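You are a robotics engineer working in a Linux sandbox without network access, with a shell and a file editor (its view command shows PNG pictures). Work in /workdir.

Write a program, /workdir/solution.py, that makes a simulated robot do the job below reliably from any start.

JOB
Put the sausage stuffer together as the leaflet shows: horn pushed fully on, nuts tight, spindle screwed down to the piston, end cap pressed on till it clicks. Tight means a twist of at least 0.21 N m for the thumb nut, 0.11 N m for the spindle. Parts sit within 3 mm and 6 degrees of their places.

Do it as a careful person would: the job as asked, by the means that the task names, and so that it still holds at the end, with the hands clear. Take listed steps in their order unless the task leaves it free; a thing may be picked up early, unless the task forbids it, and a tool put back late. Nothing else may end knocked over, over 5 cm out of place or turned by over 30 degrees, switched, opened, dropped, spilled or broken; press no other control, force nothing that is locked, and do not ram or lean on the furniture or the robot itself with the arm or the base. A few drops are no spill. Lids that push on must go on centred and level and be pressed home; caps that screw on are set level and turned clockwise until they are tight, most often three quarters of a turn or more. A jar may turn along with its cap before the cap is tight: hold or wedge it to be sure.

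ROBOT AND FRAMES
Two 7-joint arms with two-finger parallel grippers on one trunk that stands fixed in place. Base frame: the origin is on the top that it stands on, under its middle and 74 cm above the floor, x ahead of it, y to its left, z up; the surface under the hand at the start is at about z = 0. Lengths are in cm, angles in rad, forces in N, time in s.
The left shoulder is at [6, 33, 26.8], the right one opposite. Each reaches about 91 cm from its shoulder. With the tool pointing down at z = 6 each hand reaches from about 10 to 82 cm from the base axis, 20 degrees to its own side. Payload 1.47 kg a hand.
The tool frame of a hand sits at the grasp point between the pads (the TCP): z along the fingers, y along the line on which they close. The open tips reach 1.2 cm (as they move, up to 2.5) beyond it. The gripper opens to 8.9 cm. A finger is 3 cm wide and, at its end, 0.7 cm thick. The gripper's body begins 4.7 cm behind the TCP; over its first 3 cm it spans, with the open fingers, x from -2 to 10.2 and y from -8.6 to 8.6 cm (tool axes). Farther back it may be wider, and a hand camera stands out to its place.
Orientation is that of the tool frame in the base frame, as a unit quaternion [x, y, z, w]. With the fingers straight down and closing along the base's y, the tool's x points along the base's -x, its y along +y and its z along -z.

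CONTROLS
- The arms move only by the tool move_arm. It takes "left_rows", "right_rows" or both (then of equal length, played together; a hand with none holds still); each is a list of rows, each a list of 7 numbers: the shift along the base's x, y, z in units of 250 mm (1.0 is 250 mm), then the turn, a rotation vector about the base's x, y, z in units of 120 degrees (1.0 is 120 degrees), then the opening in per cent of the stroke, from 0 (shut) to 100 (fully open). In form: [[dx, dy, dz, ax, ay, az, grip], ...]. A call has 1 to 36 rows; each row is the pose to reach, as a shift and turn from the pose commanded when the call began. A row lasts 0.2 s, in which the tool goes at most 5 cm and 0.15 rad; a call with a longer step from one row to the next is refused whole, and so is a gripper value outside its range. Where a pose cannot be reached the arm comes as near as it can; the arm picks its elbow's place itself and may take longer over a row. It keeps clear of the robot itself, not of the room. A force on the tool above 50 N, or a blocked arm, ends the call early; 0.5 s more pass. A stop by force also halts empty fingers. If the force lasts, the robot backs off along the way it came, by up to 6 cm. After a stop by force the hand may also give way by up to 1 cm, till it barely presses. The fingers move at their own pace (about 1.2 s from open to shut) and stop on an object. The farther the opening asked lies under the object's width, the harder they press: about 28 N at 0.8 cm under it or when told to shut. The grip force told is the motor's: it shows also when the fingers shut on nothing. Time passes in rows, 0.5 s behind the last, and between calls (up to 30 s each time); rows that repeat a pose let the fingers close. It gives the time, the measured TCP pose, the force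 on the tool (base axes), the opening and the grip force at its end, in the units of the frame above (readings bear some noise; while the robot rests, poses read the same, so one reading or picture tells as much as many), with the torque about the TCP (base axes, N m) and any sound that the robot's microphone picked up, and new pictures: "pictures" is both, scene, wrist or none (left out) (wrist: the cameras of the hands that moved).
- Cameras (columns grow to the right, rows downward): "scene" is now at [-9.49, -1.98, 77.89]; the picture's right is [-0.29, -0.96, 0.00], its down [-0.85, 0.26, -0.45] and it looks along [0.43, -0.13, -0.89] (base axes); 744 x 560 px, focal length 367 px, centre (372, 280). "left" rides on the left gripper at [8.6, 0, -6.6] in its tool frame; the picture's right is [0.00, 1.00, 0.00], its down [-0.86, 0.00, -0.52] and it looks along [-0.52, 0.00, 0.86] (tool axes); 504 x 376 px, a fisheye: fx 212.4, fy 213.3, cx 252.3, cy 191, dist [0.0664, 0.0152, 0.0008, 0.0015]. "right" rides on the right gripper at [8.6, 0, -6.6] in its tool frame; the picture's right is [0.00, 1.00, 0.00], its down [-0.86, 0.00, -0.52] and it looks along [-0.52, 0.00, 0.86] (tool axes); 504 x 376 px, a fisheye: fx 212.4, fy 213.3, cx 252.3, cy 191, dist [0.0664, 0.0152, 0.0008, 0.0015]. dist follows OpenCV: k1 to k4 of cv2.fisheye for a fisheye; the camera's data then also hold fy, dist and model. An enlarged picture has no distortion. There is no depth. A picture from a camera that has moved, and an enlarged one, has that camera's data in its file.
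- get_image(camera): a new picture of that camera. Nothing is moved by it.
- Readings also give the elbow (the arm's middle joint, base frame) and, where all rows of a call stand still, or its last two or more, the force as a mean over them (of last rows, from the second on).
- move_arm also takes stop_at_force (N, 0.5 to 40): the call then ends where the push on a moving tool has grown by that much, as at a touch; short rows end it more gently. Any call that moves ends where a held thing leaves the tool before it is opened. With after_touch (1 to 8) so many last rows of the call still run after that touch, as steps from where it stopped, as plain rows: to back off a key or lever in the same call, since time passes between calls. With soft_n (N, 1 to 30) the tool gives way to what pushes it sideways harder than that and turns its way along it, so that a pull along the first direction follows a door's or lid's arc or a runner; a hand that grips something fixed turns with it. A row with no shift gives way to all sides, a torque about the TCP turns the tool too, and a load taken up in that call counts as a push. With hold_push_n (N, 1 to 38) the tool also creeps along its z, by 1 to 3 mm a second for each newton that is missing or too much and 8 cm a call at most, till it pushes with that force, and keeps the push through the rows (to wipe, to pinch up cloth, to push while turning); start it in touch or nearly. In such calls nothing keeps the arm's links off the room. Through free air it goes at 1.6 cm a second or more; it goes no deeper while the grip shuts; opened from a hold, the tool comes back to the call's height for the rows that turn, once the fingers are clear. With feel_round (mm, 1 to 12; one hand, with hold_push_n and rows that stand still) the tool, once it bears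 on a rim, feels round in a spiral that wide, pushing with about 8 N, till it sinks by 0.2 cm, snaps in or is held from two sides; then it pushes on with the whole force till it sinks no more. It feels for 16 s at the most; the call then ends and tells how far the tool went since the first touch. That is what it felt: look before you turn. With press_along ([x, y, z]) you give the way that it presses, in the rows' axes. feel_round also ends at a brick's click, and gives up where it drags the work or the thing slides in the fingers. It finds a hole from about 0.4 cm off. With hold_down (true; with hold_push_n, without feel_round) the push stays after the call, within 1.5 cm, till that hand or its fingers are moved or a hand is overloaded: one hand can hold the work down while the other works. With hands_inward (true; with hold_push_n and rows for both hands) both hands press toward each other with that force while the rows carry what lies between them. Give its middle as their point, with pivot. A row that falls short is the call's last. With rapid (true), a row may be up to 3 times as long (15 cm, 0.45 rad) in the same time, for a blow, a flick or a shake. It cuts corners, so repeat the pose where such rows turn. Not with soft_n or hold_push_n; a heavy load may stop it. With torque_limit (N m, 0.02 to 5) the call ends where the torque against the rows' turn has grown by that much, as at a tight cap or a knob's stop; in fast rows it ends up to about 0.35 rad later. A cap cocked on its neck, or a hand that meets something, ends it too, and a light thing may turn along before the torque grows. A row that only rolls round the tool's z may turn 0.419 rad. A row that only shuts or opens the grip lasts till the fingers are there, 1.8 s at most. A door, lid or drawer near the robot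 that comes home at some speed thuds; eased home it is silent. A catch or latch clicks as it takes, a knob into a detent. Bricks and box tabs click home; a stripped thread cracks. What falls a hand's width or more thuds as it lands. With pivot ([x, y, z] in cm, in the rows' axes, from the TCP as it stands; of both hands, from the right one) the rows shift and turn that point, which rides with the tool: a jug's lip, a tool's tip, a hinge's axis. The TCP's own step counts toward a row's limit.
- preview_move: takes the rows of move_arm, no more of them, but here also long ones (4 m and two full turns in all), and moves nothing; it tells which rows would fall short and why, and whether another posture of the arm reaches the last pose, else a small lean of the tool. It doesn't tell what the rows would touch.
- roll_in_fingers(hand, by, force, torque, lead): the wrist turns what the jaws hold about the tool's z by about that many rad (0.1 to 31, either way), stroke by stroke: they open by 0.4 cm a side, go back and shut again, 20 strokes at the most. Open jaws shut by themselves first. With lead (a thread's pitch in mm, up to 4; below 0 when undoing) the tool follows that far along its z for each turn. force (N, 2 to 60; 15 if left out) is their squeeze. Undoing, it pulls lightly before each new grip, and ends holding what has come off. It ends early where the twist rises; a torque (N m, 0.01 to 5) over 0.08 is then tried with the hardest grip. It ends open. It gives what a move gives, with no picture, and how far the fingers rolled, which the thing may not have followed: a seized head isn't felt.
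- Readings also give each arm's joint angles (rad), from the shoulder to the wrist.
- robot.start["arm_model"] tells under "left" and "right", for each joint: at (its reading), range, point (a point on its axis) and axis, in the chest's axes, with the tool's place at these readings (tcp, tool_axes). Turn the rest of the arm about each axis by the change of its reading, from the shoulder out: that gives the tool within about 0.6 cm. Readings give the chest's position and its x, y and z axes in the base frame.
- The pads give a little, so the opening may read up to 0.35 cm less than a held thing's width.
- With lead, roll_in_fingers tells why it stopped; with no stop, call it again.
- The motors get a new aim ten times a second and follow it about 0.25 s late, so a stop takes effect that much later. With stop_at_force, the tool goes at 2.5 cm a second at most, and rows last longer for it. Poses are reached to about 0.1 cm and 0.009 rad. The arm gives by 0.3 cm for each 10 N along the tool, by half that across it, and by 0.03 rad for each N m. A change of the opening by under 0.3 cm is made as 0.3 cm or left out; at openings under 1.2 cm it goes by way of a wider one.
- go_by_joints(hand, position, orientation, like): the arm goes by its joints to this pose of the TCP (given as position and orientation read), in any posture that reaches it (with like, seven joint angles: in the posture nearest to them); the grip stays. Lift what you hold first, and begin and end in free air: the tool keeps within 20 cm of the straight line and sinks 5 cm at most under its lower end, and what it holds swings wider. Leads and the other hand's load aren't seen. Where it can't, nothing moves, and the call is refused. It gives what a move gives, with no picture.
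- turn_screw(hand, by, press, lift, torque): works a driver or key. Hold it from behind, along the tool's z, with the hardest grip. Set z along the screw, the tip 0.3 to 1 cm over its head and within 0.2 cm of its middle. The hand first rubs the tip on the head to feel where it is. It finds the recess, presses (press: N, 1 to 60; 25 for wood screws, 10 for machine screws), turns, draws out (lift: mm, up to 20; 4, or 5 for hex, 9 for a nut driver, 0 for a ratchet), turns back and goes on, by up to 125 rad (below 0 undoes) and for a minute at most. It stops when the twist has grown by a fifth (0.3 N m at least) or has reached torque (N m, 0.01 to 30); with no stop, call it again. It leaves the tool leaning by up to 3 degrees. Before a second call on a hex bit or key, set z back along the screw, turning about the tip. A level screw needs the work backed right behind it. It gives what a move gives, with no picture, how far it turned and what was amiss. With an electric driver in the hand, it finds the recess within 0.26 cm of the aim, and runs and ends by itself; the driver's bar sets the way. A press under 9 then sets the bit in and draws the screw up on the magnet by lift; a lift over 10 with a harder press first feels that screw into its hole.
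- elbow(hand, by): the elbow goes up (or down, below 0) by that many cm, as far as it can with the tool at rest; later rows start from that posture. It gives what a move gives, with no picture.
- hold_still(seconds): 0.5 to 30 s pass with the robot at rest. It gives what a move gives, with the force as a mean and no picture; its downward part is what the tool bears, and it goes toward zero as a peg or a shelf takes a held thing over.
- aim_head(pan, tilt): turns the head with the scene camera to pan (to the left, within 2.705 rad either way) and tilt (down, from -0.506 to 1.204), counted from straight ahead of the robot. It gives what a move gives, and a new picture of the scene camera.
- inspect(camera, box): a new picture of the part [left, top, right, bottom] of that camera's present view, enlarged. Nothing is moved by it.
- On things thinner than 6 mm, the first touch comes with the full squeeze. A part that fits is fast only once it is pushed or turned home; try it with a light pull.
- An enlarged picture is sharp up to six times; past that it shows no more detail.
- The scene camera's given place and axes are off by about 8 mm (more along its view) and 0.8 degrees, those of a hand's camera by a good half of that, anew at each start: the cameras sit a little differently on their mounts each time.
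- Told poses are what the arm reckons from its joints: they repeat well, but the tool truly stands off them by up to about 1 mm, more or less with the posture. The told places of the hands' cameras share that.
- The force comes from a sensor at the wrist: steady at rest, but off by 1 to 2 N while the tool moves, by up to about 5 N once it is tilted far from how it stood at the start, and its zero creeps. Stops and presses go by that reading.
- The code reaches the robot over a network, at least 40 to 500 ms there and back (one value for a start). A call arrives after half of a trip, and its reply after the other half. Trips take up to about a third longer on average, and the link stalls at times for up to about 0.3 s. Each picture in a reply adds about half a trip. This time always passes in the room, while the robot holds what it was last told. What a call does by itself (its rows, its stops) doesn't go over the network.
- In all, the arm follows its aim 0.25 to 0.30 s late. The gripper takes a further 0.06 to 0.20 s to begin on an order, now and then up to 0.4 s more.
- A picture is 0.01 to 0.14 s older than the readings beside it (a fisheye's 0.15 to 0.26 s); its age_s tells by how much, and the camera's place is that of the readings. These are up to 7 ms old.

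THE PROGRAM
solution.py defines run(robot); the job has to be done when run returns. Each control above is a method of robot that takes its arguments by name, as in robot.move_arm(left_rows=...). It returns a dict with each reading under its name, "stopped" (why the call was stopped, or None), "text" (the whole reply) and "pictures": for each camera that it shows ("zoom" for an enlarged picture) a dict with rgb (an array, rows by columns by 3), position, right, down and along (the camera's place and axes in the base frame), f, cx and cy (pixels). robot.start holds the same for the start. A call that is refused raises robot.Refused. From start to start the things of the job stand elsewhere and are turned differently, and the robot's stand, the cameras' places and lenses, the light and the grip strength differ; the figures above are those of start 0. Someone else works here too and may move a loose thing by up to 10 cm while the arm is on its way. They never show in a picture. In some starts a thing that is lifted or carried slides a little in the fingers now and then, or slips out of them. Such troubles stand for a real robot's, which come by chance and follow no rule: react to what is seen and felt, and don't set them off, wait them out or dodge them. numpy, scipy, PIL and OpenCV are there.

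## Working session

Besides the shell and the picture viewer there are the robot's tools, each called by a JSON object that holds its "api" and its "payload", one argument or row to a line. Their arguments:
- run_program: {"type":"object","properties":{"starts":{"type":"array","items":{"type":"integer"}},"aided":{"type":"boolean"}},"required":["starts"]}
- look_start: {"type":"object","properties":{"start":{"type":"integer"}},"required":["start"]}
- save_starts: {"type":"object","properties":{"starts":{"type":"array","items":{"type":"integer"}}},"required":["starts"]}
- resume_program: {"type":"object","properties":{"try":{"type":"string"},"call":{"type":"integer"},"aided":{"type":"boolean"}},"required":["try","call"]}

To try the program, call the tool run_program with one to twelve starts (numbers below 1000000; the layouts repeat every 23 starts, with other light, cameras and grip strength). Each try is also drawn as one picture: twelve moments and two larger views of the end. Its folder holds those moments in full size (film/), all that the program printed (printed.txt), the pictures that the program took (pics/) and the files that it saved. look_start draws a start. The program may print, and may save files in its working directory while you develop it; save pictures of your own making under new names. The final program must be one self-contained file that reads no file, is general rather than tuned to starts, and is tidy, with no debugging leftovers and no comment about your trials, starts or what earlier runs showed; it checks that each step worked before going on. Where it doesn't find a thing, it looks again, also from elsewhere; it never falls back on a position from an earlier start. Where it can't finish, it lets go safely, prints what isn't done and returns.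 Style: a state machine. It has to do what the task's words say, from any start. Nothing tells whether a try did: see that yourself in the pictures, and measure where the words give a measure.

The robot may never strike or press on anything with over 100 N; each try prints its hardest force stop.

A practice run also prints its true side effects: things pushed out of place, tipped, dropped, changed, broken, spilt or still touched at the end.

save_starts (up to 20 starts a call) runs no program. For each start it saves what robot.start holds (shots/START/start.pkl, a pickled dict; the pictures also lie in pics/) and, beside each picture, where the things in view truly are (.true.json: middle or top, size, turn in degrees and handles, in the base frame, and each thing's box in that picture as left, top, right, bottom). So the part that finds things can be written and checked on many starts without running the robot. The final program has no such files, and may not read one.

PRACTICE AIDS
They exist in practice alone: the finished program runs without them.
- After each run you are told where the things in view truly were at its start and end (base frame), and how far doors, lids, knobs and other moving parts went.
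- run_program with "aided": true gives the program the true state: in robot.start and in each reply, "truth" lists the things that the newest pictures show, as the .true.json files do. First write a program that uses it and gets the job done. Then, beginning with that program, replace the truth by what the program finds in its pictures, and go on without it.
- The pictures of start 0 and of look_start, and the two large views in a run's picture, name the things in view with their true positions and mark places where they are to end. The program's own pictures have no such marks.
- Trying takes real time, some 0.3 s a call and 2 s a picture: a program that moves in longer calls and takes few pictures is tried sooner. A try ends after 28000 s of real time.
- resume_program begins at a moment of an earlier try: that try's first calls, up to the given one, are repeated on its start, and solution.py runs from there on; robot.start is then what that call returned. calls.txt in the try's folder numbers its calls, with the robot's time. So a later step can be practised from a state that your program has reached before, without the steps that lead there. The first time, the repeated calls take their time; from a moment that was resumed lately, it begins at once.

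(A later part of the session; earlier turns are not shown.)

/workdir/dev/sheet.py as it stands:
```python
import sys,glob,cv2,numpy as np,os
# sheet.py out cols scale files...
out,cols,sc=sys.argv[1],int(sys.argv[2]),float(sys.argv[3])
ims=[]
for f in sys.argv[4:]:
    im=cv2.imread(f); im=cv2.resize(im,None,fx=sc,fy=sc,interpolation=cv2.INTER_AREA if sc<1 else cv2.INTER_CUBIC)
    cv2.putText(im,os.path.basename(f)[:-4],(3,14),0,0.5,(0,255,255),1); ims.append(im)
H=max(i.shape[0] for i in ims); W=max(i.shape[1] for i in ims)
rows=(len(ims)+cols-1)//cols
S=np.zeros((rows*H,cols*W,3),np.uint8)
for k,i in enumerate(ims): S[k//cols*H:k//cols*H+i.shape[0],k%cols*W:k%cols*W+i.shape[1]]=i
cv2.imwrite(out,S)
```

{"api": "run_program", "payload": {
  "starts": [136,137,138,139,140,141,142,143,144,145,146,147]
}}

```text
start 136: the program ran to its end; ended at 1538 s after 578 calls; force stops 0; side effects: none; picture: runs/035_start136/film.png
truly, at the start (base frame, cm): stuffer base middle [30.2, -6.3, 7.9], turned -89.0 degrees; drip dish middle [49.4, -40.1, 1.1], turned 6.0 degrees; stuffer barrel middle [15.3, -5.1, 5.0], turned -175.0 degrees; stuffing horn middle [26.5, 17.3, 2.7], turned -81.0 degrees; piston middle [41.8, -22.9, 2.1], turned -53.0 degrees; crossbar middle [27.5, -39.0, 0.6], turned 11.0 degrees; spacer ring middle [42.0, 14.4, 0.4], turned 173.0 degrees; crank middle [33.6, 26.5, 2.2], turned -175.0 degrees; thumb nut middle [33.2, -50.7, 0.7], turned -44.0 degrees; thumb nut middle [17.7, -23.0, 0.7], turned -173.0 degrees; spindle middle [27.4, 10.9, 6.6], turned -81.0 degrees; end cap middle [40.2, 6.2, 0.9], turned 131.0 degrees; leaflet middle [58.7, -7.5, 13.3], turned -89.0 degrees; parts rest middle [26.8, 14.4, 1.6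], turned -81.0 degrees
truly, at the end (base frame, cm): stuffer base middle [30.2, -6.3, 7.9], turned -89.0 degrees; drip dish middle [23.9, -6.4, 2.1], turned 99.0 degrees; stuffer barrel middle [32.9, -6.2, 6.0], turned -89.0 degrees; stuffing horn middle [26.5, -6.3, 5.2], turned -89.0 degrees; piston middle [34.6, -6.2, 9.9], turned -51.0 degrees; crossbar middle [34.7, -6.1, 13.6], turned 91.0 degrees; spacer ring middle [34.7, -6.1, 21.3], turned 148.0 degrees; crank middle [34.8, -9.3, 23.8], turned -88.0 degrees; thumb nut middle [34.8, -12.0, 14.9], turned 5.0 degrees; thumb nut middle [34.6, -0.4, 14.9], turned -162.0 degrees; spindle middle [34.7, -6.1, 18.0], turned -88.0 degrees; end cap middle [34.7, -6.1, 23.6], turned 135.0 degrees
crank: it doesn't sit on its seat
crank: it doesn't sit on its seat
crank: it doesn't sit on its seat
cap: it isn't where it was
The stuffer is put together.
calls 578 t 1537.4 real 1869

start 137: the program ran to its end; ended at 857 s after 401 calls; force stops 0; side effects: none; picture: runs/035_start137/film.png
truly, at the start (base frame, cm): stuffer base middle [33.9, 11.6, 7.9], turned 2.0 degrees; drip dish middle [9.9, -13.6, 1.1], turned 5.0 degrees; stuffer barrel middle [14.3, -2.6, 5.0], turned -147.0 degrees; stuffing horn middle [32.4, 37.9, 2.7], turned -66.0 degrees; piston middle [40.6, -20.5, 2.1], turned 8.0 degrees; crossbar middle [32.1, -7.8, 0.6], turned 53.0 degrees; spacer ring middle [17.7, 34.2, 0.4], turned 119.0 degrees; crank middle [45.8, 19.8, 2.2], turned 90.0 degrees; thumb nut middle [13.0, -26.6, 0.7], turned 131.0 degrees; thumb nut middle [21.3, -23.8, 0.7], turned -93.0 degrees; spindle middle [34.9, 31.9, 6.6], turned -66.0 degrees; end cap middle [12.1, 16.8, 0.9],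 turned -130.0 degrees; leaflet middle [59.3, 11.8, 13.3], turned -91.0 degrees; parts rest middle [33.5, 35.1, 1.6], turned -66.0 degrees
truly, at the end (base frame, cm): stuffer base middle [33.7, 11.8, 7.9], turned 1.0 degrees; drip dish middle [33.9, 5.5, 2.1], turned 66.0 degrees; stuffer barrel middle [33.6, 14.6, 6.0], turned 1.0 degrees; stuffing horn middle [33.8, 8.2, 5.1], turned 2.0 degrees; piston middle [33.6, 16.2, 9.9], turned 38.0 degrees; crossbar middle [33.6, 16.3, 13.6], turned -179.0 degrees; spacer ring middle [17.7, 34.2, 0.4], turned 119.0 degrees; crank middle [45.8, 19.8, 2.2], turned 90.0 degrees; thumb nut middle [39.4, 16.4, 14.9], turned 147.0 degrees; thumb nut middle [27.8, 16.2, 14.9], turned -83.0 degrees; spindle middle [34.9, 31.9, 6.6], turned -66.0 degrees; end cap middle [12.1, 16.8, 0.9], turned -130.0 degrees
second nut: it doesn't show on its thread
second nut: it isn't on the base
second nut: it isn't where it was
second nut: neither hand can take it
second nut: neither hand can take it
second nut: neither hand can take it
Not done: second nut, spindle, ring, crank, cap
calls 401 t 856.8 real 1041

start 138: the program ran to its end; ended at 1496 s after 676 calls; force stops 0; side effects: none; picture: runs/035_start138/film.png
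truly, at the start (base frame, cm): stuffer base middle [31.3, -6.5, 7.9], turned -90.0 degrees; drip dish middle [13.7, -7.2, 1.1], turned 109.0 degrees; stuffer barrel middle [36.6, -21.2, 5.0], turned 72.0 degrees; stuffing horn middle [31.2, 13.9, 2.7], turned -96.0 degrees; piston middle [11.6, -46.2, 2.1], turned -88.0 degrees; crossbar middle [30.4, -43.6, 0.6], turned 25.0 degrees; spacer ring middle [41.1, 11.5, 0.4], turned -155.0 degrees; crank middle [24.1, 21.5, 2.2], turned 1.0 degrees; thumb nut middle [25.6, -28.1, 0.7], turned -2.0 degrees; thumb nut middle [46.5, -11.8, 0.7], turned 144.0 degrees; spindle middle [30.5, 7.4, 6.6], turned -96.0 degrees; end cap middle [39.7, 21.6, 0.9], turned 91.0 degrees; parts rest middle [30.8, 10.9, 1.6], turned -96.0 degrees; leaflet middle [60.6, -7.9, 13.3], turned -90.0 degrees
truly, at the end (base frame, cm): stuffer base middle [31.3, -6.5, 7.9], turned -90.0 degrees; drip dish middle [25.0, -6.5, 2.1], turned 138.0 degrees; stuffer barrel middle [34.0, -6.5, 6.0], turned -90.0 degrees; stuffing horn middle [27.6, -6.5, 5.1], turned -90.0 degrees; piston middle [35.8, -6.4, 9.9], turned 57.0 degrees; crossbar middle [35.9, -6.4, 13.6], turned 90.0 degrees; spacer ring middle [35.9, -6.5, 21.3], turned 171.0 degrees; crank middle [20.0, 23.6, 1.3], turned 38.0 degrees; thumb nut middle [35.9, -0.7, 14.9], turned 3.0 degrees; thumb nut middle [35.8, -12.3, 14.9], turned 137.0 degrees; spindle middle [35.9, -6.4, 18.0], turned -94.0 degrees; end cap middle [39.7, 21.6, 0.9], turned 91.0 degrees
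dish: it isn't where it was
piston: the fingers don't hold it (they are 0.0 cm apart)
first nut: the fingers don't hold it (they are 0.0 cm apart)
crank: the fingers don't hold it (they are 0.0 cm apart)
crank: it isn't where it was
crank: it isn't where it was
crank: it isn't where it was
crank: it isn't where it was
crank: it isn't where it was
Not done: crank, cap
calls 676 t 1495.9 real 1822

start 139: the program ran to its end; ended at 778 s after 522 calls; force stops 0; side effects: none; picture: runs/035_start139/film.png
truly, at the start (base frame, cm): stuffer base middle [28.9, -17.4, 7.9], turned -93.0 degrees; drip dish middle [30.7, -53.0, 1.1], turned -72.0 degrees; stuffer barrel middle [32.2, -37.3, 5.0], turned 84.0 degrees; stuffing horn middle [37.6, 3.6, 2.7], turned -60.0 degrees; piston middle [18.4, -38.1, 2.1], turned -67.0 degrees; crossbar middle [43.3, -40.6, 0.6], turned -96.0 degrees; spacer ring middle [8.0, -4.4, 0.4], turned 166.0 degrees; crank middle [32.3, 17.2, 2.2], turned -36.0 degrees; thumb nut middle [13.1, -23.2, 0.7], turned -130.0 degrees; thumb nut middle [38.3, -52.8, 0.7], turned 148.0 degrees; spindle middle [40.8, -2.0, 6.6], turned -60.0 degrees; end cap middle [46.7, 16.1, 0.9], turned 89.0 degrees; parts rest middle [39.0, 1.0, 1.6], turned -60.0 degrees; leaflet middle [61.2, -19.6, 13.3], turned -92.0 degrees
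truly, at the end (base frame, cm): stuffer base middle [28.9, -17.4, 7.9], turned -93.0 degrees; drip dish middle [22.6, -17.1, 2.1], turned -51.0 degrees; stuffer barrel middle [31.7, -17.5, 6.0], turned -92.0 degrees; stuffing horn middle [25.2, -17.2, 5.1], turned -93.0 degrees; piston middle [33.4, -17.6, 9.9], turned 173.0 degrees; crossbar middle [33.5, -17.5, 13.6], turned -93.0 degrees; spacer ring middle [8.0, -4.4, 0.4], turned 166.0 degrees; crank middle [32.3, 17.2, 2.2], turned -36.0 degrees; thumb nut middle [13.1, -23.2, 0.7], turned -130.0 degrees; thumb nut middle [46.8, -3.0, 1.5], turned 79.0 degrees; spindle middle [40.8, -2.0, 6.6], turned -60.0 degrees; end cap middle [46.7, 16.1, 0.9], turned 89.0 degrees; parts rest middle [39.0, 1.0, 1.6], turned -60.0 degrees; leaflet middle [61.2, -19.6, 13.3], turned -92.0 degrees
first nut: the right arm was stopped (right hand): the held thing left the tool; the commanded pose is now the measured one
first nut: neither hand can take it
first nut: neither hand can take it
first nut: neither hand can take it
first nut: neither hand can take it
first nut: neither hand can take it
Not done: first nut, second nut, spindle, ring, crank, cap
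calls 522 t 777.6 real 925

start 140: the program ran to its end; ended at 1529 s after 669 calls; force stops 0; side effects: none; picture: runs/035_start140/film.png
truly, at the start (base frame, cm): stuffer base middle [38.4, 13.3, 7.9], turned -93.0 degrees; drip dish middle [21.0, 13.6, 1.1], turned 40.0 degrees; stuffer barrel middle [28.8, -1.9, 5.0], turned -57.0 degrees; stuffing horn middle [27.5, 33.5, 2.7], turned -90.0 degrees; piston middle [10.7, -22.6, 2.1], turned -131.0 degrees; crossbar middle [44.9, -16.6, 0.6], turned 80.0 degrees; spacer ring middle [45.5, 40.6, 0.4], turned 10.0 degrees; crank middle [20.6, 47.0, 2.2], turned -58.0 degrees; thumb nut middle [17.7, -14.9, 0.7], turned -65.0 degrees; thumb nut middle [36.9, -34.7, 0.7], turned 163.0 degrees; spindle middle [27.4, 27.0, 6.6], turned -90.0 degrees; end cap middle [13.5, 27.8, 0.9], turned -163.0 degrees; leaflet middle [60.5, 13.3, 13.3], turned -88.0 degrees; parts rest middle [27.4, 30.5, 1.6], turned -90.0 degrees
truly, at the end (base frame, cm): stuffer base middle [38.4, 13.3, 7.9], turned -93.0 degrees; drip dish middle [32.1, 13.8, 2.1], turned 38.0 degrees; stuffer barrel middle [41.2, 13.1, 6.0], turned -92.0 degrees; stuffing horn middle [34.8, 13.5, 5.1], turned -93.0 degrees; piston middle [43.0, 13.0, 9.9], turned -103.0 degrees; crossbar middle [42.9, 13.0, 13.6], turned 87.0 degrees; spacer ring middle [42.9, 13.0, 21.3], turned -20.0 degrees; crank middle [41.2, 10.2, 23.7], turned -122.0 degrees; thumb nut middle [42.6, 7.3, 14.9], turned -21.0 degrees; thumb nut middle [43.2, 18.9, 14.9], turned -155.0 degrees; spindle middle [42.9, 13.0, 18.0], turned -122.0 degrees; end cap middle [13.5, 27.8, 0.9], turned -163.0 degrees
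crank: it doesn't sit on its seat
crank: it isn't on the spindle
Not found: crank
Not done: crank, cap
calls 669 t 1528.9 real 1839

start 141: the program ran to its end; ended at 1487 s after 652 calls; force stops 0; side effects: none; picture: runs/035_start141/film.png
truly, at the start (base frame, cm): stuffer base middle [22.2, -17.6, 7.9], turned 4.0 degrees; drip dish middle [31.5, -52.3, 1.1], turned 111.0 degrees; stuffer barrel middle [30.9, -35.2, 5.0], turned 51.0 degrees; stuffing horn middle [29.6, 5.1, 2.7], turned -97.0 degrees; piston middle [8.1, -48.5, 2.1], turned 17.0 degrees; crossbar middle [55.2, -35.2, 0.6], turned -176.0 degrees; spacer ring middle [34.5, -15.0, 0.4], turned -55.0 degrees; crank middle [32.2, 15.7, 2.2], turned -109.0 degrees; thumb nut middle [54.6, -42.4, 0.7], turned -161.0 degrees; thumb nut middle [41.2, -33.0, 0.7], turned -138.0 degrees; spindle middle [28.7, -1.3, 6.6], turned -97.0 degrees; end cap middle [19.1, -2.7, 0.9], turned 113.0 degrees; leaflet middle [58.5, -8.5, 13.3], turned -88.0 degrees; parts rest middle [29.2, 2.2, 1.6], turned -97.0 degrees
truly, at the end (base frame, cm): stuffer base middle [22.1, -17.6, 7.9], turned 4.0 degrees; drip dish middle [22.6, -23.9, 2.1], turned 175.0 degrees; stuffer barrel middle [22.0, -14.9, 6.0], turned 4.0 degrees; stuffing horn middle [22.4, -21.2, 5.2], turned 4.0 degrees; piston middle [21.9, -13.1, 9.9], turned 21.0 degrees; crossbar middle [21.9, -13.1, 13.6], turned -177.0 degrees; spacer ring middle [22.0, -13.1, 21.3], turned -49.0 degrees; crank middle [24.5, -11.3, 23.8], turned 35.0 degrees; thumb nut middle [27.6, -12.7, 14.9], turned -117.0 degrees; thumb nut middle [16.1, -13.5, 14.9], turned -90.0 degrees; spindle middle [21.9, -13.1, 18.0], turned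 -85.0 degrees; end cap middle [21.9, -13.1, 23.6], turned 88.0 degrees
first nut: it isn't where it was
The stuffer is put together.
calls 652 t 1486.4 real 1781

start 142: the program ran to its end; ended at 284 s after 179 calls; force stops 0; side effects: none; picture: runs/035_start142/film.png
truly, at the start (base frame, cm): stuffer base middle [29.3, 4.2, 7.9], turned -93.0 degrees; drip dish middle [39.4, -23.7, 1.1], turned 152.0 degrees; stuffer barrel middle [27.7, -15.0, 5.0], turned -8.0 degrees; stuffing horn middle [34.4, 27.5, 2.7], turned -79.0 degrees; piston middle [17.9, -11.7, 2.1], turned -125.0 degrees; crossbar middle [36.3, -41.8, 0.6], turned -88.0 degrees; spacer ring middle [44.4, 37.6, 0.4], turned 20.0 degrees; crank middle [49.8, 28.9, 2.2], turned -176.0 degrees; thumb nut middle [20.6, -27.3, 0.7], turned 122.0 degrees; thumb nut middle [41.6, -9.2, 0.7], turned 101.0 degrees; spindle middle [35.6, 21.1, 6.6], turned -79.0 degrees; end cap middle [15.7, 29.2, 0.9], turned 4.0 degrees; leaflet middle [57.7, -7.5, 13.3], turned -94.0 degrees; parts rest middle [34.9, 24.5, 1.6], turned -79.0 degrees
truly, at the end (base frame, cm): stuffer base middle [29.3, 4.2, 7.9], turned -93.0 degrees; drip dish middle [23.0, 4.4, 2.1], turned 145.0 degrees; stuffer barrel middle [32.2, 4.0, 6.0], turned -92.0 degrees; stuffing horn middle [23.9, -10.4, 1.2], turned 59.0 degrees; piston middle [17.9, -11.7, 2.1], turned -125.0 degrees; crossbar middle [36.3, -41.8, 0.6], turned -88.0 degrees; spacer ring middle [44.4, 37.6, 0.4], turned 20.0 degrees; crank middle [49.8, 28.9, 2.2], turned -176.0 degrees; thumb nut middle [20.6, -27.3, 0.7], turned 122.0 degrees; thumb nut middle [41.6, -9.2, 0.7], turned 101.0 degrees; spindle middle [35.6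, 21.1, 6.6], turned -79.0 degrees; end cap middle [15.7, 29.2, 0.9], turned 4.0 degrees
horn: the fingers don't hold it (they are 3.9 cm apart)
horn: the left arm was stopped (left hand): the held thing left the tool; the commanded pose is now the measured one
horn: neither hand can take it
horn: neither hand can take it
horn: neither hand can take it
horn: neither hand can take it
Not done: horn, piston, crossbar, first nut, second nut, spindle, ring, crank, cap
calls 179 t 284.0 real 399

start 143: the program ran to its end; ended at 1115 s after 575 calls; force stops 0; side effects: none; picture: runs/035_start143/film.png
truly, at the start (base frame, cm): stuffer base middle [20.7, 14.0, 7.9], turned -88.0 degrees; drip dish middle [18.5, -1.1, 1.1], turned 37.0 degrees; stuffer barrel middle [21.9, -13.3, 5.0], turned 123.0 degrees; stuffing horn middle [24.9, 37.7, 2.7], turned -70.0 degrees; piston middle [3.9, -16.5, 2.1], turned -29.0 degrees; crossbar middle [32.1, -13.4, 0.6], turned -89.0 degrees; spacer ring middle [36.0, 44.1, 0.4], turned 67.0 degrees; crank middle [35.4, 4.2, 2.2], turned -109.0 degrees; thumb nut middle [14.0, -25.7, 0.7], turned -31.0 degrees; thumb nut middle [9.8, -1.5, 0.7], turned -42.0 degrees; spindle middle [27.0, 31.5, 6.6], turned -70.0 degrees; end cap middle [13.6, 48.7, 0.9], turned -13.0 degrees; leaflet middle [50.1, 9.7, 13.3], turned -88.0 degrees; parts rest middle [25.8, 34.8, 1.6], turned -70.0 degrees
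truly, at the end (base frame, cm): stuffer base middle [20.7, 14.0, 7.9], turned -88.0 degrees; drip dish middle [14.4, 13.9, 2.1], turned 38.0 degrees; stuffer barrel middle [23.5, 14.1, 6.0], turned -89.0 degrees; stuffing horn middle [17.1, 14.0, 5.1], turned -88.0 degrees; piston middle [25.3, 14.1, 9.9], turned -28.0 degrees; crossbar middle [25.2, 14.0, 13.6], turned -88.0 degrees; spacer ring middle [36.0, 44.1, 0.4], turned 67.0 degrees; crank middle [35.4, 4.2, 2.2], turned -109.0 degrees; thumb nut middle [39.4, -6.7, 0.7], turned -79.0 degrees; thumb nut middle [9.8, -1.5, 0.7], turned -42.0 degrees; spindle middle [27.0, 31.5, 6.6], turned -70.0 degrees; end cap middle [13.6, 48.7, 0.9], turned -13.0 degrees
dish: the left arm doesn't keep to its route
first nut: the left arm was stopped (left hand): the held thing left the tool; the commanded pose is now the measured one
first nut: it isn't where it was
first nut: it isn't where it was
first nut: it isn't where it was
first nut: it isn't where it was
first nut: it isn't where it was
Not done: first nut, second nut, spindle, ring, crank, cap
calls 575 t 1115.0 real 1053

start 144: the program ran to its end; ended at 1281 s after 548 calls; force stops 0; side effects: none; picture: runs/035_start144/film.png
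truly, at the start (base frame, cm): stuffer base middle [30.8, 4.5, 7.9], turned -92.0 degrees; drip dish middle [16.0, -9.2, 1.1], turned -37.0 degrees; stuffer barrel middle [37.5, -14.8, 5.0], turned 86.0 degrees; stuffing horn middle [33.4, 24.1, 2.7], turned -95.0 degrees; piston middle [35.2, -39.2, 2.1], turned 60.0 degrees; crossbar middle [21.4, -28.8, 0.6], turned 159.0 degrees; spacer ring middle [29.2, 34.8, 0.4], turned -2.0 degrees; crank middle [16.1, 22.1, 2.2], turned 66.0 degrees; thumb nut middle [48.5, -28.7, 0.7], turned 11.0 degrees; thumb nut middle [35.7, -24.7, 0.7], turned -94.0 degrees; spindle middle [32.8, 17.6, 6.6], turned -95.0 degrees; end cap middle [44.3, 27.7, 0.9], turned 145.0 degrees; parts rest middle [33.1, 21.1, 1.6], turned -95.0 degrees; leaflet middle [57.4, 1.5, 13.3], turned -98.0 degrees
truly, at the end (base frame, cm): stuffer base middle [30.9, 4.5, 7.9], turned -92.0 degrees; drip dish middle [24.5, 4.7, 2.1], turned -39.0 degrees; stuffer barrel middle [33.7, 4.4, 6.0], turned -93.0 degrees; stuffing horn middle [27.2, 4.7, 5.2], turned -93.0 degrees; piston middle [35.4, 4.4, 9.9], turned 118.0 degrees; crossbar middle [35.5, 4.3, 13.6], turned -92.0 degrees; spacer ring middle [35.4, 4.3, 21.3], turned -32.0 degrees; crank middle [35.4, 1.1, 23.8], turned -90.0 degrees; thumb nut middle [35.6, 10.1, 14.9], turned 52.0 degrees; thumb nut middle [35.1, -1.5, 14.9], turned -82.0 degrees; spindle middle [35.5, 4.3, 18.0], turned -90.0 degrees; end cap middle [35.5, 4.3, 23.6], turned 118.0 degrees
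The stuffer is put together.
calls 548 t 1281.1 real 1550

start 145: the program ran to its end; ended at 1400 s after 584 calls; force stops 0; side effects: none; picture: runs/035_start145/film.png
truly, at the start (base frame, cm): stuffer base middle [29.4, 12.2, 7.9], turned -83.0 degrees; drip dish middle [26.6, -35.7, 1.1], turned 73.0 degrees; stuffer barrel middle [17.1, -14.7, 5.0], turned 110.0 degrees; stuffing horn middle [25.8, 32.7, 2.7], turned -79.0 degrees; piston middle [32.4, -14.8, 2.1], turned -29.0 degrees; crossbar middle [40.7, -6.9, 0.6], turned -86.0 degrees; spacer ring middle [46.3, 8.9, 0.4], turned 110.0 degrees; crank middle [36.6, 45.4, 2.2], turned 26.0 degrees; thumb nut middle [32.2, -22.2, 0.7], turned 127.0 degrees; thumb nut middle [16.1, -1.3, 0.7], turned 110.0 degrees; spindle middle [27.0, 26.3, 6.6], turned -79.0 degrees; end cap middle [13.7, 12.9, 0.9], turned 97.0 degrees; leaflet middle [60.1, 8.4, 13.3], turned -90.0 degrees; parts rest middle [26.3, 29.7, 1.6], turned -79.0 degrees
truly, at the end (base frame, cm): stuffer base middle [29.4, 12.3, 7.9], turned -83.0 degrees; drip dish middle [23.1, 11.5, 2.1], turned 83.0 degrees; stuffer barrel middle [32.1, 12.7, 6.0], turned -83.0 degrees; stuffing horn middle [25.7, 11.9, 5.2], turned -83.0 degrees; piston middle [33.8, 12.8, 9.9], turned 7.0 degrees; crossbar middle [33.9, 12.8, 13.6], turned -83.0 degrees; spacer ring middle [33.9, 12.8, 21.3], turned 118.0 degrees; crank middle [35.9, 10.3, 23.8], turned -51.0 degrees; thumb nut middle [33.1, 18.6, 14.9], turned 142.0 degrees; thumb nut middle [34.6, 7.1, 14.9], turned 133.0 degrees; spindle middle [33.9, 12.8, 18.0], turned -111.0 degrees; end cap middle [33.9, 12.8, 23.6], turned 77.0 degrees
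The stuffer is put together.
calls 584 t 1400.0 real 1722

start 146: the program ran to its end; ended at 1617 s after 598 calls; force stops 0; side effects: none; picture: runs/035_start146/film.png
truly, at the start (base frame, cm): stuffer base middle [16.1, 10.4, 7.9], turned -92.0 degrees; drip dish middle [17.6, -14.4, 1.1], turned 107.0 degrees; stuffer barrel middle [31.6, -1.1, 5.0], turned 175.0 degrees; stuffing horn middle [22.2, 31.1, 2.7], turned -86.0 degrees; piston middle [29.7, -13.5, 2.1], turned 76.0 degrees; crossbar middle [44.5, -4.7, 0.6], turned -70.0 degrees; spacer ring middle [31.5, 51.6, 0.4], turned -51.0 degrees; crank middle [27.6, 39.1, 2.2], turned -160.0 degrees; thumb nut middle [38.7, -24.8, 0.7], turned 106.0 degrees; thumb nut middle [44.9, -18.0, 0.7], turned -18.0 degrees; spindle middle [22.6, 24.6, 6.6], turned -86.0 degrees; end cap middle [42.3, 22.0, 0.9], turned 25.0 degrees; leaflet middle [61.2, 5.9, 13.3], turned -88.0 degrees; parts rest middle [22.3, 28.1, 1.6], turned -86.0 degrees
truly, at the end (base frame, cm): stuffer base middle [16.1, 10.4, 7.9], turned -92.0 degrees; drip dish middle [9.8, 10.5, 2.1], turned -134.0 degrees; stuffer barrel middle [18.9, 10.3, 6.0], turned -92.0 degrees; stuffing horn middle [12.5, 10.6, 5.2], turned -94.0 degrees; piston middle [20.7, 10.2, 9.9], turned 74.0 degrees; crossbar middle [20.7, 10.2, 13.6], turned -92.0 degrees; spacer ring middle [20.7, 10.2, 21.3], turned -137.0 degrees; crank middle [20.6, 7.1, 23.8], turned -91.0 degrees; thumb nut middle [20.5, 4.5, 14.9], turned 87.0 degrees; thumb nut middle [20.8, 16.0, 14.9], turned -31.0 degrees; spindle middle [20.7, 10.2, 18.0], turned -92.0 degrees; end cap middle [20.7, 10.2, 23.6], turned -8.0 degrees
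barrel: it isn't where it was
first nut: it doesn't come tight, -0.0 cm short
The stuffer is put together.
calls 598 t 1616.8 real 2026

start 147: the program ran to its end; ended at 1451 s after 534 calls; force stops 0; side effects: none; picture: runs/035_start147/film.png
truly, at the start (base frame, cm): stuffer base middle [34.7, -10.6, 7.9], turned -90.0 degrees; drip dish middle [46.1, -41.7, 1.1], turned 60.0 degrees; stuffer barrel middle [11.3, -8.5, 5.0], turned -115.0 degrees; stuffing horn middle [30.3, 8.6, 2.7], turned -90.0 degrees; piston middle [39.3, -31.2, 2.1], turned 62.0 degrees; crossbar middle [23.1, -27.4, 0.6], turned -5.0 degrees; spacer ring middle [20.3, 4.1, 0.4], turned -109.0 degrees; crank middle [30.4, 21.0, 2.2], turned -65.0 degrees; thumb nut middle [38.0, -23.8, 0.7], turned -43.0 degrees; thumb nut middle [39.2, -49.2, 0.7], turned 67.0 degrees; spindle middle [30.2, 2.1, 6.6], turned -90.0 degrees; end cap middle [38.0, 20.9, 0.9], turned 49.0 degrees; parts rest middle [30.2, 5.6, 1.6], turned -90.0 degrees; leaflet middle [60.4, -12.5, 13.3], turned -90.0 degrees
truly, at the end (base frame, cm): stuffer base middle [34.7, -10.6, 7.9], turned -90.0 degrees; drip dish middle [28.5, -10.6, 2.1], turned 119.0 degrees; stuffer barrel middle [37.6, -10.6, 6.0], turned -89.0 degrees; stuffing horn middle [31.1, -10.7, 5.2], turned -89.0 degrees; piston middle [39.4, -10.5, 9.9], turned 90.0 degrees; crossbar middle [39.3, -10.6, 13.6], turned 89.0 degrees; spacer ring middle [39.3, -10.6, 21.3], turned -136.0 degrees; crank middle [41.0, -13.3, 23.8], turned -58.0 degrees; thumb nut middle [39.2, -16.4, 14.9], turned -60.0 degrees; thumb nut middle [39.2, -4.8, 14.9], turned 96.0 degrees; spindle middle [39.3, -10.6, 18.0],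 turned -118.0 degrees; end cap middle [39.3, -10.6, 23.6], turned 21.0 degrees
The stuffer is put together.
calls 534 t 1451.1 real 1736
```

```bash
cd /workdir; sort -k4 -n /tmp/mem.txt | tail -2; grep -n "spindle" /tmp/src_034/c_parts.py | tail -5; echo ---137; grep -n "second nut" -A4 runs/035_start137/log.txt | cut -c1-220 | tail -48
```

```text
02:11:20 Mem: 3984 2103 1331 13 785 1880 13 16 215 16 16 173 178 15 135 16 185 16 180 16 191 16 177 16 205 16 179 16 222 16 181
02:11:32 Mem: 3984 2110 1330 13 780 1874 13 16 215 16 16 173 178 15 135 16 188 16 181 16 191 16 177 16 211 16 179 16 222 16 181
91:          "first nut": NUT, "second nut": NUT, "spindle": SPINDLE, "ring": RING, "crank": CRANK, "cap": CAP,
192:    Step("spindle", ("crossbar",), (0, 0, -0.8), entry=2.0, standoff=5.0, grip=Grip((0, 0, 7.3), 2.8, (0, PI / 6)),
194:    Step("ring", ("spindle",), (0, 0, 8.8), entry=2.8, standoff=6.8, grip=Grip((0, 0, 0.2), 2.6)),
195:    Step("crank", ("spindle", "ring"), (0, 0, 9.6), entry=2.0, standoff=6.0, grip=Grip((0, 0, 0.2), 2.32, (0, PI)),
198:    Step("cap", ("spindle", "crank"), (0, 0, 10.6), entry=1.0, standoff=5.0, grip=Grip((0, 0, 0.3), 2.2), click=38),
---137
230-   #342 move_arm left stop_at_force=8.0 ->  [ 21.38 -23.89   6.33] F [0.1, 0.5, 1.0] M [-0.06, 0.0, -0.01] open 4.4 0.0
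231-   #343 see_lying sup 0.95 d [0.02 0.05 0.  ] [0. 0. 0.] at [ 21.45 -23.73   0.  ] 0.0
232-   #344 move_arm left stop_at_force=8.0 ->  [ 21.42 -23.73   2.71] F [0.0, 0.8, 1.2] M [-0.12, -0.01, -0.01] open 4.4 0.2
233:#346 t=634 real=764 second nut carry left
234:#349 t=639 real=770 second nut align left
235-   #352 see_load sup 0.86 d [ 0.02 -0.03  0.  ] [0.  0.2 0. ] at [27.88 15.8  20.42] -41.3
236-   #353 see_seat sup 0.66 d [0.02 0.02 0.  ] [ 0.   0.  -1.3] at [27.95 15.89 15.79] 31.4
237-   #354 move_arm left stop_at_force=8.0 ->  [28.   15.94 19.47] F [0.2, 0.5, 0.6] M [-0.07, 0.02, 0.0] open 2.92 28.0
238-   #355 move_arm left stop_at_force=8.0 ->  [27.88 15.91 18.91] F [0.1, 0.3, 0.7] M [-0.05, 0.01, -0.01] open 2.92 27.6
239:#355 t=644 real=777 second nut insert left
240-   #356 move_arm left stop_at_force=10.0 soft_n=1.5 ->  row 7 (left hand): force [27.89 15.89 17.63] F [0.1, 0.3, 1.4] M [-0.06, 0.01, 0.0] open 2.92 27.7
241-   #358 see_load sup 0.86 d [ 0.02 -0.   -0.06] [ 0.1  0.7 -0. ] at [27.88 15.89 15.62] 9.4
242:#358 t=647 real=783 second nut screw left
243-   #360 move_arm left stop_at_force=8.0 ->  [27.92 15.87 17.73] F [0.2, 0.5, 1.1] M [-0.08, 0.02, -0.01] open 4.4 0.2
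244-   #361 roll_in_fingers left lead=1.25 torque=0.33 by=31.0 ->  [27.83 16.26 17.21] F [-0.2, 0.3, 1.1] M [-0.07, -0.03, -0.01] open 4.4 0.0
245-   #363 see_on_seat sup 0.63 d [-0.01  0.16 -0.08] [0. 0. 0.] at [27.86 16.02 14.37] 31.4
246-   #364 move_arm left stop_at_force=8.0 ->  [27.85 15.92 17.21] F [-0.3, 0.3, 1.0] M [-0.05, -0.04, -0.01] open 4.4 0.0
--
257:#375 t=820 real=1012 second nut recover left
258:#377 t=823 real=1013 second nut regrip left
259-   #378 see_on_seat sup 0.14 d [ 0.02 -0.03  0.71] [0. 0. 0.] at [27.98 15.87 15.7 ] 31.4
260-   TROUBLE it isn't on the base
261:#378 t=823 real=1013 second nut recover left
262:#380 t=825 real=1015 second nut seek left
263:#380 t=825 real=1015 second nut hunt left
264:   #384 hunt found {'second nut': (29.1, 20.8, 1.5, 91, 89)} lost []
265:#384 t=830 real=1019 second nut seek left
266:#384 t=830 real=1019 second nut approach left
267-   #389 see_lying sup 0.21 d [-1.63 -0.37  0.  ] [ 0.   0.  10.9] at [27.47 20.42  1.48] 10.9
268-   TROUBLE it isn't where it was
269:#389 t=839 real=1026 second nut recover left
270:#391 t=842 real=1028 second nut seek left
271:#391 t=842 real=1028 second nut hunt left
272:   #395 hunt found {'second nut': (25.6, 8.7, 1.5, -100, 89)} lost []
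273:#395 t=846 real=1032 second nut seek left
274:#395 t=846 real=1032 second nut approach left
275-   TROUBLE neither hand can take it
276:#395 t=846 real=1033 second nut recover left
277:#397 t=851 real=1036 second nut seek left
278:#397 t=851 real=1036 second nut approach left
279-   TROUBLE neither hand can take it
280:#397 t=851 real=1037 second nut recover left
281:#399 t=854 real=1038 second nut seek left
282:#399 t=854 real=1038 second nut approach left
283-   TROUBLE neither hand can take it
284:#399 t=854 real=1039 second nut give_up left
285:#399 t=854 real=1039 second nut unload left
286:#400 t=856 real=1040 second nut finish left
```

```bash
cd /workdir; echo ---140; awk '/spindle release/{f=1} f' runs/035_start140/log.txt | cut -c1-200 | head -48; echo ---136; awk '/crank approach/{f=1} f' runs/035_start136/log.txt | cut -c1-200 | head -60
```

```text
---140
#478 t=1200 real=1496 spindle release right
   #481 see_on_seat sup 0.80 d [-0.03 -0.    0.01] [0. 0. 0.] at [43.05 13.1  12.19] -122.6
   #482 turn_spindle_frame sup 0.68 d [-0.03 -0.01  0.  ] [  0.    0.  -27.8] at [43.04 13.1  12.19] -120.5
#482 t=1203 real=1499 ring seek right
#482 t=1203 real=1499 ring approach right
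   #488 see_lying sup 0.94 d [ 0.16 -0.07  0.  ] [0. 0. 0.] at [45.51 40.61  0.  ] 0.0
#488 t=1212 real=1505 ring take left
   #489 move_arm left stop_at_force=8.0 ->  [45.49 40.64  6.2 ] F [0.2, -0.4, -0.1] M [0.06, 0.0, 0.0] open 3.99 0.1
   #490 see_lying sup 0.97 d [-0.03 -0.01  0.  ] [0. 0. 0.] at [45.48 40.6   0.  ] 0.0
   #491 move_arm left stop_at_force=8.0 ->  [45.45 40.58  2.65] F [0.1, -0.4, -0.3] M [0.05, -0.01, 0.0] open 3.99 0.0
#493 t=1223 real=1512 ring carry left
#494 t=1225 real=1514 ring align left
   #497 see_load sup 0.84 d [-0.04  0.03  0.  ] [-0.  -0.1 -0. ] at [43.04 13.14 27.14] -99.9
   #498 see_seat sup 0.77 d [-0.09 -0.11  0.  ] [0. 0. 0.] at [42.91 13.03 23.79] -30.5
   #499 move_arm left stop_at_force=8.0 ->  [42.92 13.   27.5 ] F [0.3, -0.6, -0.3] M [0.1, 0.02, 0.0] open 2.59 20.3
   #500 move_arm left stop_at_force=8.0 ->  [42.84 12.95 26.8 ] F [0.0, -0.5, 0.3] M [0.08, -0.04, 0.0] open 2.59 19.9
   #501 move_arm left stop_at_force=8.0 ->  [42.95 12.96 26.87] F [0.4, -0.2, -0.3] M [0.04, 0.04, 0.01] open 2.59 20.0
   #502 move_arm left stop_at_force=8.0 ->  [42.84 12.89 26.86] F [0.3, -1.4, -0.1] M [0.18, 0.02, 0.0] open 2.59 19.8
#502 t=1232 real=1521 ring insert left
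   #503 move_arm left stop_at_force=10.0 soft_n=1.5 ->  [42.9  12.97 23.54] F [0.1, 0.8, 4.8] M [0.11, 0.04, 0.01] open 2.59 20.2
   #505 see_load sup 0.72 d [-0.02 -0.03  0.  ] [-0.  -0.2  0. ] at [42.95 12.94 21.45] -118.4
#505 t=1237 real=1530 ring release left
   #508 see_on_seat sup 0.88 d [ 0.04 -0.01 -0.09] [0. 0. 0.] at [42.94 13.   20.9 ] -30.5
#508 t=1240 real=1534 crank seek left
#508 t=1240 real=1534 crank approach left
   #514 see_lying sup 0.76 d [ 0.02 -0.05  0.  ] [0. 0. 0.] at [19.05 49.66  0.  ] 0.0
#514 t=1249 real=1540 crank take left
   #515 move_arm left stop_at_force=8.0 ->  [18.38 50.82  6.35] F [0.5, -0.1, -0.3] M [-0.01, 0.04, -0.01] open 3.71 0.1
   #516 see_lying sup 0.72 d [-0.06 -0.    0.  ] [0. 0. 0.] at [18.99 49.65  0.  ] 0.0
   #517 move_arm left stop_at_force=8.0 ->  [18.85 49.72  3.02] F [0.0, -0.1, 0.3] M [0.02, -0.01, 0.0] open 3.71 0.1
#519 t=1262 real=1549 crank carry left
#519 t=1262 real=1549 crank set_down left
   #526 see_load sup 0.74 d [0.04 0.02 0.02] [ 0.2 -0.1  0.4] at [30.56 -8.64 14.05] 0.2
   #527 move_arm left stop_at_force=8.0 ->  [31.28 -8.71  5.02] F [-0.1, 0.0, -0.7] M [0.02, -0.07, 0.0] open 2.31 19.8
   #528 move_arm left stop_at_force=3.0 ->  row 13 (left hand): force [31.37 -8.85  3.04] F [-0.1, -0.7, 0.0] M [0.07, -0.07, -0.01] open 2.31 19.8
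#530 t=1284 real=1568 crank approach left
   #535 see_lying sup 0.85 d [ 0.06 -0.06  0.  ] [ 0.   0.  -0.2] at [31.23 -8.78  0.  ] -0.2
#535 t=1288 real=1572 crank take left
   #536 move_arm left stop_at_force=8.0 ->  [31.25 -8.77  6.22] F [0.4, 0.0, 0.1] M [0.01, 0.03, 0.0] open 3.67 0.0
   #537 see_lying sup 0.81 d [-0.01  0.01  0.  ] [ 0.  0. -0.] at [31.22 -8.77  0.  ] -0.0
   #538 move_arm left stop_at_force=8.0 ->  [31.22 -8.81  2.72] F [0.1, -0.2, 0.2] M [0.05, 0.01, -0.01] open 3.67 0.1
#540 t=1301 real=1581 crank carry left
#541 t=1303 real=1583 crank align left
   #544 see_load sup 0.75 d [-0.03 -0.    0.01] [ 0.  -0.1  0.1] at [45.91 11.31 28.45] 37.7
   #545 see_seat sup 0.72 d [ 0.01  0.06 -0.01] [0. 0. 0.] at [42.95 12.99 23.78] -120.5
   #546 move_arm left stop_at_force=8.0 ->  [42.96 12.93 27.5 ] F [0.1, 0.0, -0.4] M [0.05, -0.02, 0.01] open 2.31 19.3
   #547 move_arm left stop_at_force=8.0 ->  [42.96 12.93 26.91] F [0.5, -0.6, -0.4] M [0.14, 0.02, 0.0] open 2.31 19.8
#547 t=1310 real=1590 crank insert left
---136
#427 t=1295 real=1550 crank approach left
   #433 see_lying sup 0.73 d [0.38 0.1  0.  ] [ 0.  0. -0.] at [36.62 26.76  0.  ] -0.0
#433 t=1306 real=1556 crank take left
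   #434 move_arm left stop_at_force=8.0 ->  [36.58 26.78  6.2 ] F [-0.5, 0.4, 0.3] M [0.01, -0.09, 0.0] open 3.75 0.0
   #435 see_lying sup 0.77 d [0.   0.01 0.  ] [0. 0. 0.] at [36.63 26.77  0.  ] 0.0
   #436 move_arm left stop_at_force=8.0 ->  [36.65 26.77  2.72] F [-0.4, 0.9, -0.2] M [-0.08, -0.08, 0.01] open 3.75 0.0
#438 t=1320 real=1565 crank carry left
#440 t=1325 real=1570 crank align left
   #443 see_load sup 0.78 d [-0.02  0.05 -0.03] [ 0.1 -0.   0.1] at [38.14 -6.06 25.51] -160.9
   #444 see_seat sup 0.66 d [0.03 0.02 0.  ] [ 0.  0. -0.] at [34.73 -6.19 23.81] -89.6
   #445 move_arm left stop_at_force=8.0 ->  [34.74 -6.18 27.46] F [0.2, 0.9, -1.3] M [-0.03, 0.01, 0.0] open 2.32 26.2
   #446 move_arm left stop_at_force=8.0 ->  [34.81 -6.16 26.94] F [-0.6, 0.9, -0.7] M [-0.05, -0.1, 0.0] open 2.32 26.0
#446 t=1334 real=1578 crank insert left
   #447 move_arm left stop_at_force=10.0 soft_n=1.5 ->  [34.79 -6.12 24.43] F [0.0, 0.5, 4.1] M [-0.06, -0.06, 0.01] open 2.32 26.0
   #449 see_load sup 0.76 d [ 0.02 -0.01  0.06] [ 0.1 -0.2 -0. ] at [34.79 -6.13 22.28] 95.6
#449 t=1339 real=1588 crank release left
   #452 see_on_seat sup 0.37 d [ 0.02  0.07 -0.07] [ 0.  -1.2 -0. ] at [34.8  -6.2  21.93] -89.6
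   TROUBLE it doesn't sit on its seat
#452 t=1343 real=1593 crank recover left
#454 t=1347 real=1595 crank regrip left
   #455 see_on_seat sup 0.49 d [ 0.08 -0.01 -1.  ] [ 0.  -0.7  0. ] at [34.72 -6.12 22.  ] -89.6
   #457 move_arm left stop_at_force=8.0 ->  [34.7  -6.15 24.46] F [-0.5, 0.8, 0.1] M [-0.05, -0.08, 0.01] open 3.67 0.0
#458 t=1353 real=1601 crank insert left
   #459 move_arm left stop_at_force=10.0 soft_n=1.5 ->  [34.74 -6.14 24.47] F [1.9, 0.5, 4.3] M [-0.06, -0.04, 0.04] open 2.35 25.9
   #461 see_load sup 0.29 d [0.02 0.01 0.07] [-0.  -0.3 -0.1] at [34.74 -6.17 22.29] -102.5
   #462 see_load sup 0.71 d [-0.04  0.02 -0.08] [ 0.2 -8.5 -1.2] at [34.73 -6.11 22.45] 80.1
#462 t=1356 real=1613 crank release left
   #465 see_on_seat sup 0.33 d [ 0.01  0.07 -0.06] [ 0.  -1.6  0. ] at [34.8  -6.2  21.94] -89.6
   TROUBLE it doesn't sit on its seat
#465 t=1362 real=1620 crank recover left
#467 t=1366 real=1622 crank regrip left
   #468 see_on_seat sup 0.47 d [ 0.09 -0.01 -1.01] [ 0.  -0.4 -0. ] at [34.72 -6.13 21.98] -89.6
   #470 move_arm left stop_at_force=8.0 ->  [34.74 -6.19 24.52] F [-0.4, 0.5, 0.3] M [-0.01, -0.07, 0.02] open 3.67 0.1
#471 t=1372 real=1627 crank insert left
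   #472 move_arm left stop_at_force=10.0 soft_n=1.5 ->  [34.74 -6.18 24.48] F [1.5, 0.2, 5.0] M [-0.03, -0.08, 0.06] open 2.35 26.0
   #474 see_load sup 0.39 d [0.03 0.02 0.  ] [ 0.1 -0.3 -0.4] at [34.72 -6.22 22.38] -105.2
   #475 see_load sup 0.73 d [-0.05  0.03 -0.07] [ 0.2 -7.9 -1. ] at [34.71 -6.14 22.45] 84.5
#475 t=1375 real=1639 crank release left
   #478 see_on_seat sup 0.35 d [-0.    0.08 -0.06] [ 0.  -0.5 -0. ] at [34.81 -6.18 21.94] -89.6
   TROUBLE it doesn't sit on its seat
#478 t=1381 real=1646 crank recover left
#480 t=1384 real=1648 crank regrip left
   #481 see_on_seat sup 0.51 d [ 0.08 -0.02 -1.04] [ 0.  -0.3  0. ] at [34.71 -6.11 21.96] -89.6
   #483 move_arm left stop_at_force=8.0 ->  [34.69 -6.19 24.45] F [-0.6, 0.7, 0.2] M [-0.02, -0.1, 0.02] open 3.67 0.0
#484 t=1391 real=1653 crank insert left
   #485 move_arm left stop_at_force=10.0 soft_n=1.5 ->  [34.72 -6.17 24.46] F [1.0, 0.7, 4.1] M [-0.1, -0.13, 0.05] open 2.32 25.5
   #487 see_load sup 0.41 d [ 0.04 -0.01 -0.  ] [ 0.1 -0.1 -0.3] at [34.74 -6.22 22.37] -95.2
   #488 see_load sup 0.71 d [-0.05  0.01 -0.1 ] [ 0.  -7.8 -1. ] at [34.73 -6.13 22.47] 82.5
#488 t=1394 real=1665 crank release left
   #491 see_on_seat sup 0.47 d [-0.02  0.01 -0.04] [ 0.  -1.1  0. ] at [34.74 -6.17 21.96] -89.6
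#491 t=1400 real=1672 cap seek left
#491 t=1400 real=1672 cap approach left
   #496 see_lying sup 0.88 d [0.21 0.06 0.  ] [0. 0. 0.] at [40.23  6.23  0.  ] 0.0
#496 t=1406 real=1677 cap take left
   #497 move_arm left stop_at_force=8.0 ->  [40.18  6.26  6.35] F [-0.3, 0.6, -0.5] M [-0.02, -0.05, 0.01] open 3.67 0.0
   #498 see_lying sup 0.03 d [-0.   -0.63  0.  ] [0. 0. 0.] at [40.22  5.6   0.  ] 0.0
   TROUBLE it isn't where it was
#498 t=1412 real=1680 cap recover left
#500 t=1416 real=1682 cap seek left
#500 t=1416 real=1682 cap hunt left
```

```bash
cd /workdir; sed -n 244,258p runs/035_start137/log.txt | cut -c1-220; awk '/crank insert/{f=1} f' runs/035_start140/log.txt | cut -c1-200 | head -12; ls runs/035_start137/v03[6-7]* runs/035_start140/v05[5]*; python dev/sheet.py pics/s.png 4 0.8 runs/035_start137/v03[6-7]* runs/035_start140/v055[0-9]*seat* runs/035_start136/v045[25]*
```

```text
   #361 roll_in_fingers left lead=1.25 torque=0.33 by=31.0 ->  [27.83 16.26 17.21] F [-0.2, 0.3, 1.1] M [-0.07, -0.03, -0.01] open 4.4 0.0
   #363 see_on_seat sup 0.63 d [-0.01  0.16 -0.08] [0. 0. 0.] at [27.86 16.02 14.37] 31.4
   #364 move_arm left stop_at_force=8.0 ->  [27.85 15.92 17.21] F [-0.3, 0.3, 1.0] M [-0.05, -0.04, -0.01] open 4.4 0.0
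   #365 move_arm left stop_at_force=8.0 ->  [27.96 15.81 17.09] F [-0.1, 0.3, 1.3] M [-0.04, -0.02, -0.01] open 4.4 0.1
   #366 move_arm left stop_at_force=8.0 ->  [27.85 15.9  17.11] F [-0.4, 0.5, 1.0] M [-0.08, -0.06, -0.01] open 4.4 0.0
   #367 roll_in_fingers left lead=1.25 torque=0.33 by=16.54 ->  [27.82 16.28 16.69] F [0.1, 0.4, 1.0] M [-0.06, 0.02, -0.01] open 4.4 0.0
   #369 see_on_seat sup 0.55 d [0.05 0.12 0.11] [0. 0. 0.] at [27.93 16.01 14.06] 31.4
   #370 move_arm left stop_at_force=8.0 ->  [27.91 15.85 16.76] F [0.0, 0.5, 0.9] M [-0.08, 0.0, -0.01] open 4.4 0.0
   #371 move_arm left stop_at_force=8.0 ->  [27.88 15.91 16.92] F [-0.1, 0.3, 1.1] M [-0.04, -0.01, -0.02] open 4.4 0.0
   #372 move_arm left stop_at_force=8.0 ->  [27.88 15.89 16.83] F [-0.1, 0.3, 1.2] M [-0.05, -0.02, -0.01] open 4.4 0.1
   #373 roll_in_fingers left lead=1.25 torque=0.33 by=7.54 -> the twist at the wrist rose to the torque asked for [27.88 16.28 16.69] F [-0.1, 0.3, 0.9] M [-0.05, -0.02, -0.01] open 4.4 0.2
   #375 see_on_seat sup 0.18 d [-0.01 -0.   -0.67] [0. 0. 0.] at [27.95 15.88 13.27] 31.4
   TROUBLE it doesn't show on its thread
#375 t=820 real=1012 second nut recover left
#377 t=823 real=1013 second nut regrip left
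#547 t=1310 real=1590 crank insert left
   #548 move_arm left stop_at_force=10.0 soft_n=1.5 ->  [42.96 12.99 24.4 ] F [-0.1, 0.8, 4.7] M [0.14, 0.09, 0.0] open 2.31 20.1
   #550 see_load sup 0.78 d [ 0.    0.02 -0.01] [ 0.  -0.3 -0. ] at [42.94 12.99 22.31] 24.6
#550 t=1315 real=1600 crank release left
   #553 see_on_seat sup 0.39 d [-0.   -0.07  0.01] [-0.   0.4  0. ] at [42.9  13.02 21.99] -120.5
   TROUBLE it doesn't sit on its seat
#553 t=1318 real=1605 crank recover left
#555 t=1321 real=1607 crank regrip left
   #556 see_on_seat sup 0.35 d [ 0.08 -0.07 -0.94] [ 0.   1.4 -0. ] at [42.93 13.07 22.03] -120.5
   TROUBLE it isn't on the spindle
#556 t=1321 real=1607 crank recover left
#557 t=1322 real=1608 crank seek left
runs/035_start137/v0363_secondnut_see_on_seat.jpg
runs/035_start137/v0369_secondnut_see_on_seat.jpg
runs/035_start137/v0375_secondnut_see_on_seat.jpg
runs/035_start137/v0378_secondnut_see_on_seat.jpg
runs/035_start140/v0550_crank_see_load.jpg
runs/035_start140/v0553_crank_see_on_seat.jpg
runs/035_start140/v0556_crank_see_on_seat.jpg
```

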